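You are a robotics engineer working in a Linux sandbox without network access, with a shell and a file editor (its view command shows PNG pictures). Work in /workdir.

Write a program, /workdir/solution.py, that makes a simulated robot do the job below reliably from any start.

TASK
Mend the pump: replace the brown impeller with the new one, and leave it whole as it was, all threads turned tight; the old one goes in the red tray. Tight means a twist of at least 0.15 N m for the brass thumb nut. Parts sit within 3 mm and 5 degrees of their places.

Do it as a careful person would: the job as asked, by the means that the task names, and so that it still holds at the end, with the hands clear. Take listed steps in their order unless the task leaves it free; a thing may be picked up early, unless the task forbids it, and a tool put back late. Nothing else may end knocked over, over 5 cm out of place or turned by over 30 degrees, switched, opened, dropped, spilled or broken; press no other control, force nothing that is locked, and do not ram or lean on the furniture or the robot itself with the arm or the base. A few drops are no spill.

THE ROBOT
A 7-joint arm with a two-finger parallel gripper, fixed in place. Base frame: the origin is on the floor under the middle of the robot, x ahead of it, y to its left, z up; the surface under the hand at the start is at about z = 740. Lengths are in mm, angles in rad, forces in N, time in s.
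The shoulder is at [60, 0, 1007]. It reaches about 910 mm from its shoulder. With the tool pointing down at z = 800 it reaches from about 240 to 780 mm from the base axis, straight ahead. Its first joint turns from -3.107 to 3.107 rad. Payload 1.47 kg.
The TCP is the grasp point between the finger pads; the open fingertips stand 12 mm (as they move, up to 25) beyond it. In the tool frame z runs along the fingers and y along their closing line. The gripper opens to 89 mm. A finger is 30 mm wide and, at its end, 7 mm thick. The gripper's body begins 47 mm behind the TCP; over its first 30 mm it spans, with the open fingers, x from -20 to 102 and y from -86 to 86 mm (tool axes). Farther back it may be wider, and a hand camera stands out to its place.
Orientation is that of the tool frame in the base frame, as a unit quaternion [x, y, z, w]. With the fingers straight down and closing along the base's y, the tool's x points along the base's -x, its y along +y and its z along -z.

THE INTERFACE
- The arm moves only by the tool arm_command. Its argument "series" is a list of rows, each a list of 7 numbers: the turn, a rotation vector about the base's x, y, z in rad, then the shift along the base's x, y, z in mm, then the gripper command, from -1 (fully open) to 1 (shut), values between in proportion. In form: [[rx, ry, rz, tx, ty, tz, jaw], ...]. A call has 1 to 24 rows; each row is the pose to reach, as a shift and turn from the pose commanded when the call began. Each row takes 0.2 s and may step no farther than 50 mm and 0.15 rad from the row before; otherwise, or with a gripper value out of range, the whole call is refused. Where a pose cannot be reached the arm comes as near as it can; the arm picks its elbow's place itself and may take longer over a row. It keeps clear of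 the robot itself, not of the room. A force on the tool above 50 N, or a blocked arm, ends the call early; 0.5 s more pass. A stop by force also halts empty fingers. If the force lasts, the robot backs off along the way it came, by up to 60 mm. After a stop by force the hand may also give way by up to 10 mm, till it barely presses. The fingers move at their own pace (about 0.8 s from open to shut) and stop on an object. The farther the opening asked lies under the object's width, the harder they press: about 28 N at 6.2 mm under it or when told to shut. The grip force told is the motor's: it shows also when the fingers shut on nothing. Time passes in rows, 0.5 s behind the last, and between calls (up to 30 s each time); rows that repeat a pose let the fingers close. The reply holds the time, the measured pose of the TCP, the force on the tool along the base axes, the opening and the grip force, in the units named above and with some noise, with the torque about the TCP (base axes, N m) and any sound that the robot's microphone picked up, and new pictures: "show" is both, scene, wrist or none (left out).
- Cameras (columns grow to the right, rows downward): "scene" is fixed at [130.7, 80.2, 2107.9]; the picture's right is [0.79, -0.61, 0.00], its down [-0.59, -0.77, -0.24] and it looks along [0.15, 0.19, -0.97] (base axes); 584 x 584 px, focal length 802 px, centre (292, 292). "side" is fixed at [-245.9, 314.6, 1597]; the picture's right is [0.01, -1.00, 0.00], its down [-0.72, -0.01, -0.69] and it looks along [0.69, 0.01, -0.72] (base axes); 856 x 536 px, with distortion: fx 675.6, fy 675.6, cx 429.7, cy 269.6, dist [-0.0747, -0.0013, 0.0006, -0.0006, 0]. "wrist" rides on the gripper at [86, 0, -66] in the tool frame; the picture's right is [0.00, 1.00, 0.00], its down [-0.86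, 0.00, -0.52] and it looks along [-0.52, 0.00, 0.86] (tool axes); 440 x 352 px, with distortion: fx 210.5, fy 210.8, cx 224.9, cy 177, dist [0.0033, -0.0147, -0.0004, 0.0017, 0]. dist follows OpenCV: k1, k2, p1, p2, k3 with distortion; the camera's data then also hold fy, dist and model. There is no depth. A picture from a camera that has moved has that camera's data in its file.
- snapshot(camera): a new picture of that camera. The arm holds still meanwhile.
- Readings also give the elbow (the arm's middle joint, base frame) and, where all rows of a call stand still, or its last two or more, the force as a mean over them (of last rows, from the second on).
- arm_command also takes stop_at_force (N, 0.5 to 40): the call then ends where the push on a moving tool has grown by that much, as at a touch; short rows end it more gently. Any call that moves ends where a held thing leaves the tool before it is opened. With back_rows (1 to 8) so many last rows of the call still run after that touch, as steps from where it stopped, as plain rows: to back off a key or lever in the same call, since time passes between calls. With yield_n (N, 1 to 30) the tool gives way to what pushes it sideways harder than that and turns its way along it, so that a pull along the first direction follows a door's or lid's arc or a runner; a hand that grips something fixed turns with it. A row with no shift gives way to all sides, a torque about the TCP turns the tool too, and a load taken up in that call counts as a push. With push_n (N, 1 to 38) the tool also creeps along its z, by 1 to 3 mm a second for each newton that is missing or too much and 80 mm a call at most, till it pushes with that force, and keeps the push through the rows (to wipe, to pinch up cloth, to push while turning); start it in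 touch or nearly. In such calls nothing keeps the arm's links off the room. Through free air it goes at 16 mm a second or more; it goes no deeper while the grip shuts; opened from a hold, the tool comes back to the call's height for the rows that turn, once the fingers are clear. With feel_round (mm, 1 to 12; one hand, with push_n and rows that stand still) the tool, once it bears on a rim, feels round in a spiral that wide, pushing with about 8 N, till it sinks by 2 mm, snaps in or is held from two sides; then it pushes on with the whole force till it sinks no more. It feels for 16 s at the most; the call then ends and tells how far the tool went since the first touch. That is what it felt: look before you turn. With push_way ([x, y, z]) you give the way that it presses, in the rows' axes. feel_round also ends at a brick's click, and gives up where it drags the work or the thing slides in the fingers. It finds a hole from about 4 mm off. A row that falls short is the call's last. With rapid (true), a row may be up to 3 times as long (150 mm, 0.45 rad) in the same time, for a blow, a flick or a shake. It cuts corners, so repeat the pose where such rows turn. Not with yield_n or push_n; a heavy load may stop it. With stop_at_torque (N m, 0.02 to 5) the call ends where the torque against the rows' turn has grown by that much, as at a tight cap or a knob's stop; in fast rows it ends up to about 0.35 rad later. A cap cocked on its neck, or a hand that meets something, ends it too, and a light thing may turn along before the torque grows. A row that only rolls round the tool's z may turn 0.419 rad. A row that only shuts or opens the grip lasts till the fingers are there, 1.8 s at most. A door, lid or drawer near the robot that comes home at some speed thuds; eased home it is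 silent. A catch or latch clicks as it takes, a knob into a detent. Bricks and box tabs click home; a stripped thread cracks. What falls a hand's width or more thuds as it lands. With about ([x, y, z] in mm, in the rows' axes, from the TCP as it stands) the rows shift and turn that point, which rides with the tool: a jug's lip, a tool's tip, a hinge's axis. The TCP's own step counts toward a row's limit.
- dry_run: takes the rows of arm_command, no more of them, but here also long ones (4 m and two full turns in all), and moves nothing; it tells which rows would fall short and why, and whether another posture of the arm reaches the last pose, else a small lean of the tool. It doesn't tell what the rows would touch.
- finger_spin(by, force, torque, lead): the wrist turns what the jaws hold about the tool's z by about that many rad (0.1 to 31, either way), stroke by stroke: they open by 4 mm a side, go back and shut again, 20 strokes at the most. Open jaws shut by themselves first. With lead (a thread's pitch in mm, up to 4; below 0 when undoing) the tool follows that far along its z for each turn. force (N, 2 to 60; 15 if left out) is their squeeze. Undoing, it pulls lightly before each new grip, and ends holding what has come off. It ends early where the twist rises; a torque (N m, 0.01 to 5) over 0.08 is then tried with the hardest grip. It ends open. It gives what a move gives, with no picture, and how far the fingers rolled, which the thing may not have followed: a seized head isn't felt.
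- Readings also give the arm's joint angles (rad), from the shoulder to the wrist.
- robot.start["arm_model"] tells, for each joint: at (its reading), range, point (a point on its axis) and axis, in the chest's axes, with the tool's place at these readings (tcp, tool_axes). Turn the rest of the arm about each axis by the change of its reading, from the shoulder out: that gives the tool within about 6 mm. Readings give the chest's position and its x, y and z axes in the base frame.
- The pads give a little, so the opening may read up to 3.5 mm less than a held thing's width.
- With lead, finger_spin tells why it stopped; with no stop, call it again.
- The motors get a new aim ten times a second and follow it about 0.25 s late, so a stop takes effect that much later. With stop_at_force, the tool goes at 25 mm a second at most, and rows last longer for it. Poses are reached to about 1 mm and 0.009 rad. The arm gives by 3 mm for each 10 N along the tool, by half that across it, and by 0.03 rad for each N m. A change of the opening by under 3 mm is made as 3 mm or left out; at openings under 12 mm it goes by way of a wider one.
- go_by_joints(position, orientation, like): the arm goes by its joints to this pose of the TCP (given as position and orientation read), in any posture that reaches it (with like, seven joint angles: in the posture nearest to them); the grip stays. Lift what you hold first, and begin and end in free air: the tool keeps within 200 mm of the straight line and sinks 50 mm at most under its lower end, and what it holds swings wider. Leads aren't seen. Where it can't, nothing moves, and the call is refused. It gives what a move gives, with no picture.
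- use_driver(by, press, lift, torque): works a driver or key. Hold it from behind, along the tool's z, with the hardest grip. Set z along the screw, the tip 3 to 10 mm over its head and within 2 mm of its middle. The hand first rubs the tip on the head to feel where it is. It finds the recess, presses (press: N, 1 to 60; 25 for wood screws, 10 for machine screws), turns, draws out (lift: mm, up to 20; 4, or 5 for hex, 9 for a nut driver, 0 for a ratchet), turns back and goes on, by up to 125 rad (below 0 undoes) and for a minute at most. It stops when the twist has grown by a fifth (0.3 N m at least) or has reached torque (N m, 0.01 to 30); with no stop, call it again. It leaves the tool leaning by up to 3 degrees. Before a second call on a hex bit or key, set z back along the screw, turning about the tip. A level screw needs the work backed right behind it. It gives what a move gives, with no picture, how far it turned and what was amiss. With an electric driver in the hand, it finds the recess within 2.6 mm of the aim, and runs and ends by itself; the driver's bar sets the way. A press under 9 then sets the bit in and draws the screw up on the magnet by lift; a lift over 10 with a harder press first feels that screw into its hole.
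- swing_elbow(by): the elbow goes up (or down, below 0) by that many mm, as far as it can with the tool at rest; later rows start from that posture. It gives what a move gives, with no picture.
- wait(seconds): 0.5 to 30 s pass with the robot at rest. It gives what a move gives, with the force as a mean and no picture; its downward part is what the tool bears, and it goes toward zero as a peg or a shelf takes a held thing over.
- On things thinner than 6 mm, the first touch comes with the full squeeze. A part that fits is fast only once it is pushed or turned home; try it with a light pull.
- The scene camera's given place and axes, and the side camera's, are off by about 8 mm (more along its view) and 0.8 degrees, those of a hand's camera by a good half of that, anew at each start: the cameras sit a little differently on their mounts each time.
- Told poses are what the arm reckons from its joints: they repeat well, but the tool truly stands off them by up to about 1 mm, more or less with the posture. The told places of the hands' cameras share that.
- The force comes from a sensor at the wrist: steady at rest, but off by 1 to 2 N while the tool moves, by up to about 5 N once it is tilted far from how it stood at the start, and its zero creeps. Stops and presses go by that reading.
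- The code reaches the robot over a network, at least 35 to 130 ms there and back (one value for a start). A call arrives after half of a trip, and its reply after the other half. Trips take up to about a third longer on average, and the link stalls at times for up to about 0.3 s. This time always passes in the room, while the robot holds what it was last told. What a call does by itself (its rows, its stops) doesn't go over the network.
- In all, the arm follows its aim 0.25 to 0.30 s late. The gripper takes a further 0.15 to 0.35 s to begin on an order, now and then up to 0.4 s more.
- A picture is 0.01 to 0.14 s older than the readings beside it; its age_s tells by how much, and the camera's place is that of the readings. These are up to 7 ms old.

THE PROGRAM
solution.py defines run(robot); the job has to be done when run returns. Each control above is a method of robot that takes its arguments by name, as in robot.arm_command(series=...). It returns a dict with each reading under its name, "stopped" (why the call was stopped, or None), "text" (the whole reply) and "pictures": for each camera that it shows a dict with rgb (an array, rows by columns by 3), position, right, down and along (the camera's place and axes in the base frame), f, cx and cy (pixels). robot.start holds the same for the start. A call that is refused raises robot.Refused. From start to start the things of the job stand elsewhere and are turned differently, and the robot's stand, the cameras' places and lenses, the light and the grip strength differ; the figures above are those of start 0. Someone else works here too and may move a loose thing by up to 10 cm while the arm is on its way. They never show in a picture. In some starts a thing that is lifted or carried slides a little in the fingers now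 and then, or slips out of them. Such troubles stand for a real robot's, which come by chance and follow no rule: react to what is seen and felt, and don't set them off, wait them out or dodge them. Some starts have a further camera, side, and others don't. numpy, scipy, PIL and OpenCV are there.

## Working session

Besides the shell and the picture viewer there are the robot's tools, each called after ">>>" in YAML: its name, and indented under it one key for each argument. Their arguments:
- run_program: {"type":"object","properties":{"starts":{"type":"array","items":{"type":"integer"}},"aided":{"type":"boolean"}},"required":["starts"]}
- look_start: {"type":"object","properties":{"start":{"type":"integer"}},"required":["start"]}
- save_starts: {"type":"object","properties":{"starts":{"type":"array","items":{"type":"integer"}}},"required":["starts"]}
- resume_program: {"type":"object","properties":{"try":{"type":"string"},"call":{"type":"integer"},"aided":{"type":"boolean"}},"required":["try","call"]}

Start 0 reads:
clock: 0.0
position: [369.0, 131.5, 1107.1]
orientation: [0.0, 1.0, 0.0, 0.0]
ft_force: [0.0, 0.0, 0.0]
wrist_torque: [0.0, 0.0, 0.0]
finger_gap: 88.8
finger_force: 0.0
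joint angles: [1.223, -0.599, -0.569, 2.073, -0.309, 1.587, -2.409]
elbow: [42.9, -130.1, 1273.9]
chest position: [0.2, 0.0, 1007.1]
chest axes: [[1.0, 0.0, 0.0], [0.0, 1.0, 0.0], [0.0, 0.0, 1.0]]
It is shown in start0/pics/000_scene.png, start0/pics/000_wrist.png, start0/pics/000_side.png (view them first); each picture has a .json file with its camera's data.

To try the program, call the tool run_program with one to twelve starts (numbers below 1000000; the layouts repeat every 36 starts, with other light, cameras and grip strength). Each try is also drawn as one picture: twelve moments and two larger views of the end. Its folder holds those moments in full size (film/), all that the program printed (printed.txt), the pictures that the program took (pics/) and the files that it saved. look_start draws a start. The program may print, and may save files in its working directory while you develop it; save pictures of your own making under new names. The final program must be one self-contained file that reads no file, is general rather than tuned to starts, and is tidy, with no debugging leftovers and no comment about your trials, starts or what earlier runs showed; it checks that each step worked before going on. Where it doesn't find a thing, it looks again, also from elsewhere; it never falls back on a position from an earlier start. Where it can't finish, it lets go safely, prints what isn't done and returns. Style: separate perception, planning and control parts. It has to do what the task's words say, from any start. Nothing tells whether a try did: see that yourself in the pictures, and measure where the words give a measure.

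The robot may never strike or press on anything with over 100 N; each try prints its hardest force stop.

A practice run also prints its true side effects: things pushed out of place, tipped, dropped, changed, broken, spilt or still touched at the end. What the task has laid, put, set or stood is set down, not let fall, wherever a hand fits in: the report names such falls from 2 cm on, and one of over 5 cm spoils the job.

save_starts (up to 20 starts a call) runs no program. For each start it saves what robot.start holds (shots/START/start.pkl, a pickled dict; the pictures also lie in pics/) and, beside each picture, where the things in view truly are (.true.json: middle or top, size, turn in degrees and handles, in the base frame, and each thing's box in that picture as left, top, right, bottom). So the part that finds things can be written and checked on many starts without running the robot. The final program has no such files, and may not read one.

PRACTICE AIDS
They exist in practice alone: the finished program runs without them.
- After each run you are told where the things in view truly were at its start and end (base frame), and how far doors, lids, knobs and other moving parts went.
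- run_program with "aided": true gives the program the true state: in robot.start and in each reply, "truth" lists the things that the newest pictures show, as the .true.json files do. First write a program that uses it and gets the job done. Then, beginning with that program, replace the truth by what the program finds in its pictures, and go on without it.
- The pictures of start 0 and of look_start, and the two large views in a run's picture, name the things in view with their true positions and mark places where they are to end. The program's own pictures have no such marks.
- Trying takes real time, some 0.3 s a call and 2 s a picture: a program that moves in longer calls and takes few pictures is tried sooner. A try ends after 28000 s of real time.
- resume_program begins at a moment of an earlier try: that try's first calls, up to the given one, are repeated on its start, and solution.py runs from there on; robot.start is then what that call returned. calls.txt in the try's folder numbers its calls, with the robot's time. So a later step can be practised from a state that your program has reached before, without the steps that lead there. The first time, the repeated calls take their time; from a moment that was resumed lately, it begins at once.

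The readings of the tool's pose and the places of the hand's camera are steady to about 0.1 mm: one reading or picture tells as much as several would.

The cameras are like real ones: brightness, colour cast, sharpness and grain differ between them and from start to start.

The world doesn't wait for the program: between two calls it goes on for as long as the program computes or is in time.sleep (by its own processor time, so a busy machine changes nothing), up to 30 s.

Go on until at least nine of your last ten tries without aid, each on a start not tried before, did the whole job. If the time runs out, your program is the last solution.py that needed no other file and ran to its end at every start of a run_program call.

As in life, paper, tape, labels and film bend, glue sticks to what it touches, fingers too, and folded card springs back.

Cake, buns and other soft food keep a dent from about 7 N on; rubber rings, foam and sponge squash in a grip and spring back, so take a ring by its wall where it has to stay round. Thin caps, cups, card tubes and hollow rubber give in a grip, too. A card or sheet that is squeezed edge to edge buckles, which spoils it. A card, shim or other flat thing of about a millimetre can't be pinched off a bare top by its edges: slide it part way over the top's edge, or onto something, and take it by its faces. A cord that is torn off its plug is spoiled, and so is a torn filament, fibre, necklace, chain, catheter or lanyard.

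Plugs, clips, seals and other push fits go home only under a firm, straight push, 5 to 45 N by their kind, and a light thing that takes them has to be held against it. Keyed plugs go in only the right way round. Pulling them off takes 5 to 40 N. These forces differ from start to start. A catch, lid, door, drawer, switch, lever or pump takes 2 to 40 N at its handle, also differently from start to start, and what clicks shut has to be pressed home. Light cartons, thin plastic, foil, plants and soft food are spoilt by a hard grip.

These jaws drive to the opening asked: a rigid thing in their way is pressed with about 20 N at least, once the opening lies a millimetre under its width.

```bash
cd /workdir; ls -laR . | head -50; for f in start0/pics/*.json; do echo $f; cat $f; echo; done; nproc; free -g; python3 -c "import cv2, scipy, numpy; print(cv2.__version__, scipy.__version__, numpy.__version__)"; pip list 2>/dev/null
```

```text
.:
total 16
drwxr-xr-x  4 agent agent 4096 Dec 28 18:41 .
drwxr-xr-x 22 root  root  4096 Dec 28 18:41 ..
drwxr-xr-x  2 agent agent 4096 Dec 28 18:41 pics
drwxr-xr-x  3 agent agent 4096 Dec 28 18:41 start0

./pics:
total 8
drwxr-xr-x 2 agent agent 4096 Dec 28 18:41 .
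drwxr-xr-x 4 agent agent 4096 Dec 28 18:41 ..

./start0:
total 12
drwxr-xr-x 3 agent agent 4096 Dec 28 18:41 .
drwxr-xr-x 4 agent agent 4096 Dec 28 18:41 ..
drwxr-xr-x 2 agent agent 4096 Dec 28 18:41 pics

./start0/pics:
total 1360
drwxr-xr-x 2 agent agent   4096 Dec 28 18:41 .
drwxr-xr-x 3 agent agent   4096 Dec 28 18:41 ..
-rw-r--r-- 1 agent agent    195 Jan  1  1970 000_scene.json
-rw-r--r-- 1 agent agent 464993 Jan  1  1970 000_scene.png
-rw-r--r-- 1 agent agent    277 Jan  1  1970 000_side.json
-rw-r--r-- 1 agent agent 637217 Jan  1  1970 000_side.png
-rw-r--r-- 1 agent agent    270 Jan  1  1970 000_wrist.json
-rw-r--r-- 1 agent agent 263092 Jan  1  1970 000_wrist.png
start0/pics/000_scene.json
{"position": [130.7, 80.2, 2107.9], "right": [0.7929, -0.6093, 0.0], "down": [-0.5911, -0.7693, -0.2425], "along": [0.1478, 0.1923, -0.9701], "f": 802.3, "cx": 292.0, "cy": 292.0, "age_s": 0.021}
start0/pics/000_side.json
{"position": [-245.9, 314.6, 1597.0], "right": [0.0114, -0.9999, 0.0], "down": [-0.7248, -0.0083, -0.6889], "along": [0.6889, 0.0079, -0.7248], "f": 675.6, "cx": 429.7, "cy": 269.6, "fy": 675.6, "dist": [-0.0747, -0.0013, 0.0006, -0.0006, 0], "model": "radial", "age_s": 0.034}
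start0/pics/000_wrist.json
{"position": [283.0, 130.7, 1174.2], "right": [0.0003, 1.0, 0.0018], "down": [0.8554, -0.0012, 0.518], "along": [0.518, 0.0014, -0.8554], "f": 210.5, "cx": 224.9, "cy": 177.0, "fy": 210.8, "dist": [0.0033, -0.0147, -0.0004, 0.0017, 0], "model": "radial", "age_s": 0.014}
2
               total        used        free      shared  buff/cache   available
Mem:               3           0           3           0           0           3
Swap:              0           0           0
4.12.0 1.16.1 2.3.5
```

View /workdir/start0/pics/000_scene.png

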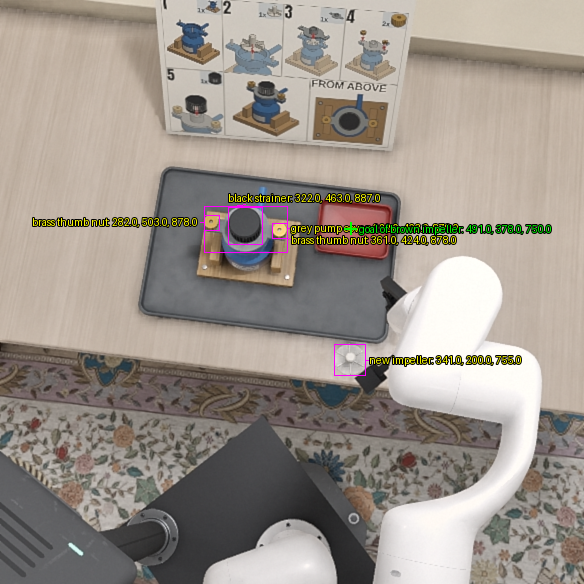

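View /workdir/start0/pics/000_wrist.png

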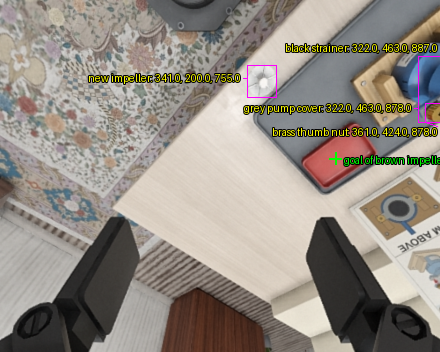

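View /workdir/start0/pics/000_side.png

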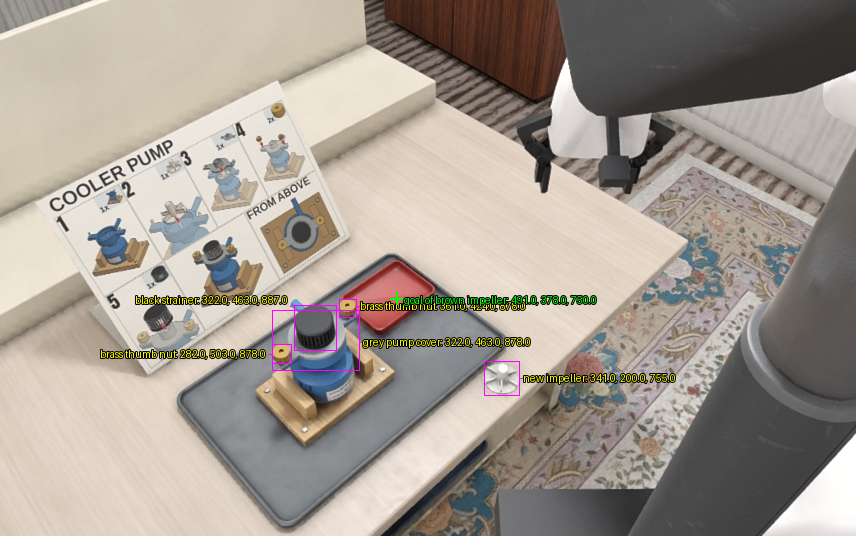

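>>> save_starts:
  starts: [0,1,2,3,4,5,6,7,8,9,10,11,12,13,14,15,16,17,18,19]

```text
shots/0: start.pkl, pics/000_scene.true.json, pics/000_wrist.true.json, pics/000_side.true.json
shots/1: start.pkl, pics/000_scene.true.json, pics/000_wrist.true.json, pics/000_side.true.json
shots/2: start.pkl, pics/000_scene.true.json, pics/000_wrist.true.json, pics/000_side.true.json
shots/3: start.pkl, pics/000_scene.true.json, pics/000_wrist.true.json, pics/000_side.true.json
shots/4: start.pkl, pics/000_scene.true.json, pics/000_wrist.true.json, pics/000_side.true.json
shots/5: start.pkl, pics/000_scene.true.json, pics/000_wrist.true.json, pics/000_side.true.json
shots/6: start.pkl, pics/000_scene.true.json, pics/000_wrist.true.json, pics/000_side.true.json
shots/7: start.pkl, pics/000_scene.true.json, pics/000_wrist.true.json, pics/000_side.true.json
shots/8: start.pkl, pics/000_scene.true.json, pics/000_wrist.true.json, pics/000_side.true.json
shots/9: start.pkl, pics/000_scene.true.json, pics/000_wrist.true.json, pics/000_side.true.json
shots/10: start.pkl, pics/000_scene.true.json, pics/000_wrist.true.json, pics/000_side.true.json
shots/11: start.pkl, pics/000_scene.true.json, pics/000_wrist.true.json, pics/000_side.true.json
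shots/12: start.pkl, pics/000_scene.true.json, pics/000_wrist.true.json, pics/000_side.true.json
shots/13: start.pkl, pics/000_scene.true.json, pics/000_wrist.true.json, pics/000_side.true.json
shots/14: start.pkl, pics/000_scene.true.json, pics/000_wrist.true.json, pics/000_side.true.json
shots/15: start.pkl, pics/000_scene.true.json, pics/000_wrist.true.json, pics/000_side.true.json
shots/16: start.pkl, pics/000_scene.true.json, pics/000_wrist.true.json, pics/000_side.true.json
shots/17: start.pkl, pics/000_scene.true.json, pics/000_wrist.true.json, pics/000_side.true.json
shots/18: start.pkl, pics/000_scene.true.json, pics/000_wrist.true.json, pics/000_side.true.json
shots/19: start.pkl, pics/000_scene.true.json, pics/000_wrist.true.json, pics/000_side.true.json
```

```bash
cd /workdir; ls -R shots | head -40; cat shots/0/pics/*.true.json
```

```text
shots:
0
1
10
11
12
13
14
15
16
17
18
19
2
3
4
5
6
7
8
9

shots/0:
pics
start.pkl

shots/0/pics:
000_scene.json
000_scene.png
000_scene.true.json
000_side.json
000_side.png
000_side.true.json
000_wrist.json
000_wrist.png
000_wrist.true.json

shots/1:
pics
start.pkl
{"time_s": 0.0, "things": [{"name": "grey pump cover", "centre": [322.0, 463.0, 878.0], "size": [134.0, 78.0, 24.0], "yaw": -45.0, "tilt": 0, "foot_top_z": [866.0, 890.0], "box": [204, 206, 287, 252]}, {"name": "new impeller", "centre": [341.0, 200.0, 755.0], "size": [54.0, 54.0, 31.0], "yaw": -6.0, "tilt": 0, "foot_top_z": [740.0, 771.0], "box": [334, 344, 365, 375]}, {"name": "brass thumb nut", "centre": [282.0, 503.0, 878.0], "size": [23.0, 23.0, 15.0], "yaw": -45.0, "tilt": 0, "foot_top_z": [871.0, 886.0], "box": [204, 215, 219, 230]}, {"name": "brass thumb nut", "centre": [361.0, 424.0, 878.0], "size": [23.0, 23.0, 15.0], "yaw": -45.0, "tilt": 0, "foot_top_z":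 [871.0, 886.0], "box": [272, 223, 287, 238]}, {"name": "black strainer", "centre": [322.0, 463.0, 887.0], "size": [52.0, 52.0, 32.0], "yaw": -45.0, "tilt": 0, "foot_top_z": [871.0, 903.0], "box": [228, 207, 262, 244]}, {"name": "pump scrap", "top": [491.0, 378.0, 750.0], "size": [124.0, 94.0], "yaw": -45.0}]}{"time_s": 0.0, "things": [{"name": "grey pump cover", "centre": [322.0, 463.0, 878.0], "size": [134.0, 78.0, 24.0], "yaw": -45.0, "tilt": 0, "foot_top_z": [866.0, 890.0], "box": [272, 310, 359, 370]}, {"name": "new impeller", "centre": [341.0, 200.0, 755.0], "size": [54.0, 54.0, 31.0], "yaw": -6.0, "tilt": 0, "foot_top_z": [740.0, 771.0], "box": [484, 361, 519, 395]}, {"name": "brass thumb nut", "centre": [282.0, 503.0, 878.0], "size": [23.0, 23.0, 15.0], "yaw": -45.0, "tilt": 0, "foot_top_z": [871.0, 886.0], "box": [272, 344, 291, 363]}, {"name": "brass thumb nut", "centre": [361.0, 424.0, 878.0], "size": [23.0, 23.0, 15.0], "yaw": -45.0, "tilt": 0, "foot_top_z": [871.0, 886.0], "box": [339, 299, 356, 317]}, {"name": "black strainer", "centre": [322.0, 463.0, 887.0], "size": [52.0, 52.0, 32.0], "yaw": -45.0, "tilt": 0, "foot_top_z": [871.0, 903.0], "box": [294, 305, 336, 350]}, {"name": "pump scrap", "top": [491.0, 378.0, 750.0], "size": [124.0, 94.0], "yaw": -45.0}]}{"time_s": 0.0, "things": [{"name": "grey pump cover", "centre": [322.0, 463.0, 878.0], "size": [134.0, 78.0, 24.0], "yaw": -45.0, "tilt": 0, "foot_top_z": [866.0, 890.0], "box": [418, 56, 464, 122]}, {"name": "new impeller", "centre": [341.0, 200.0, 755.0], "size": [54.0, 54.0, 31.0], "yaw": -6.0, "tilt": 0, "foot_top_z": [740.0, 771.0], "box": [247, 65, 276, 97]}, {"name": "brass thumb nut", "centre": [282.0, 503.0, 878.0], "size": [23.0, 23.0, 15.0], "yaw": -45.0, "tilt": 0, "foot_top_z": [871.0, 886.0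]}, {"name": "brass thumb nut", "centre": [361.0, 424.0, 878.0], "size": [23.0, 23.0, 15.0], "yaw": -45.0, "tilt": 0, "foot_top_z": [871.0, 886.0], "box": [425, 103, 450, 122]}, {"name": "black strainer", "centre": [322.0, 463.0, 887.0], "size": [52.0, 52.0, 32.0], "yaw": -45.0, "tilt": 0, "foot_top_z": [871.0, 903.0], "box": [452, 72, 463, 102]}, {"name": "pump scrap", "top": [491.0, 378.0, 750.0], "size": [124.0, 94.0], "yaw": -45.0}]}
```

>>> save_starts:
  starts: [20,21,22,23,24,25,26,27,28,29,30,31,32,33,34,35,36,37,38,39]

```text
shots/20: start.pkl, pics/000_scene.true.json, pics/000_wrist.true.json, pics/000_side.true.json
shots/21: start.pkl, pics/000_scene.true.json, pics/000_wrist.true.json, pics/000_side.true.json
shots/22: start.pkl, pics/000_scene.true.json, pics/000_wrist.true.json, pics/000_side.true.json
shots/23: start.pkl, pics/000_scene.true.json, pics/000_wrist.true.json, pics/000_side.true.json
shots/24: start.pkl, pics/000_scene.true.json, pics/000_wrist.true.json, pics/000_side.true.json
shots/25: start.pkl, pics/000_scene.true.json, pics/000_wrist.true.json, pics/000_side.true.json
shots/26: start.pkl, pics/000_scene.true.json, pics/000_wrist.true.json, pics/000_side.true.json
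shots/27: start.pkl, pics/000_scene.true.json, pics/000_wrist.true.json, pics/000_side.true.json
shots/28: start.pkl, pics/000_scene.true.json, pics/000_wrist.true.json, pics/000_side.true.json
shots/29: start.pkl, pics/000_scene.true.json, pics/000_wrist.true.json, pics/000_side.true.json
shots/30: start.pkl, pics/000_scene.true.json, pics/000_wrist.true.json, pics/000_side.true.json
shots/31: start.pkl, pics/000_scene.true.json, pics/000_wrist.true.json, pics/000_side.true.json
shots/32: start.pkl, pics/000_scene.true.json, pics/000_wrist.true.json, pics/000_side.true.json
shots/33: start.pkl, pics/000_scene.true.json, pics/000_wrist.true.json, pics/000_side.true.json
shots/34: start.pkl, pics/000_scene.true.json, pics/000_wrist.true.json, pics/000_side.true.json
shots/35: start.pkl, pics/000_scene.true.json, pics/000_wrist.true.json, pics/000_side.true.json
shots/36: start.pkl, pics/000_scene.true.json, pics/000_wrist.true.json, pics/000_side.true.json
shots/37: start.pkl, pics/000_scene.true.json, pics/000_wrist.true.json, pics/000_side.true.json
shots/38: start.pkl, pics/000_scene.true.json, pics/000_wrist.true.json, pics/000_side.true.json
shots/39: start.pkl, pics/000_scene.true.json, pics/000_wrist.true.json, pics/000_side.true.json
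```

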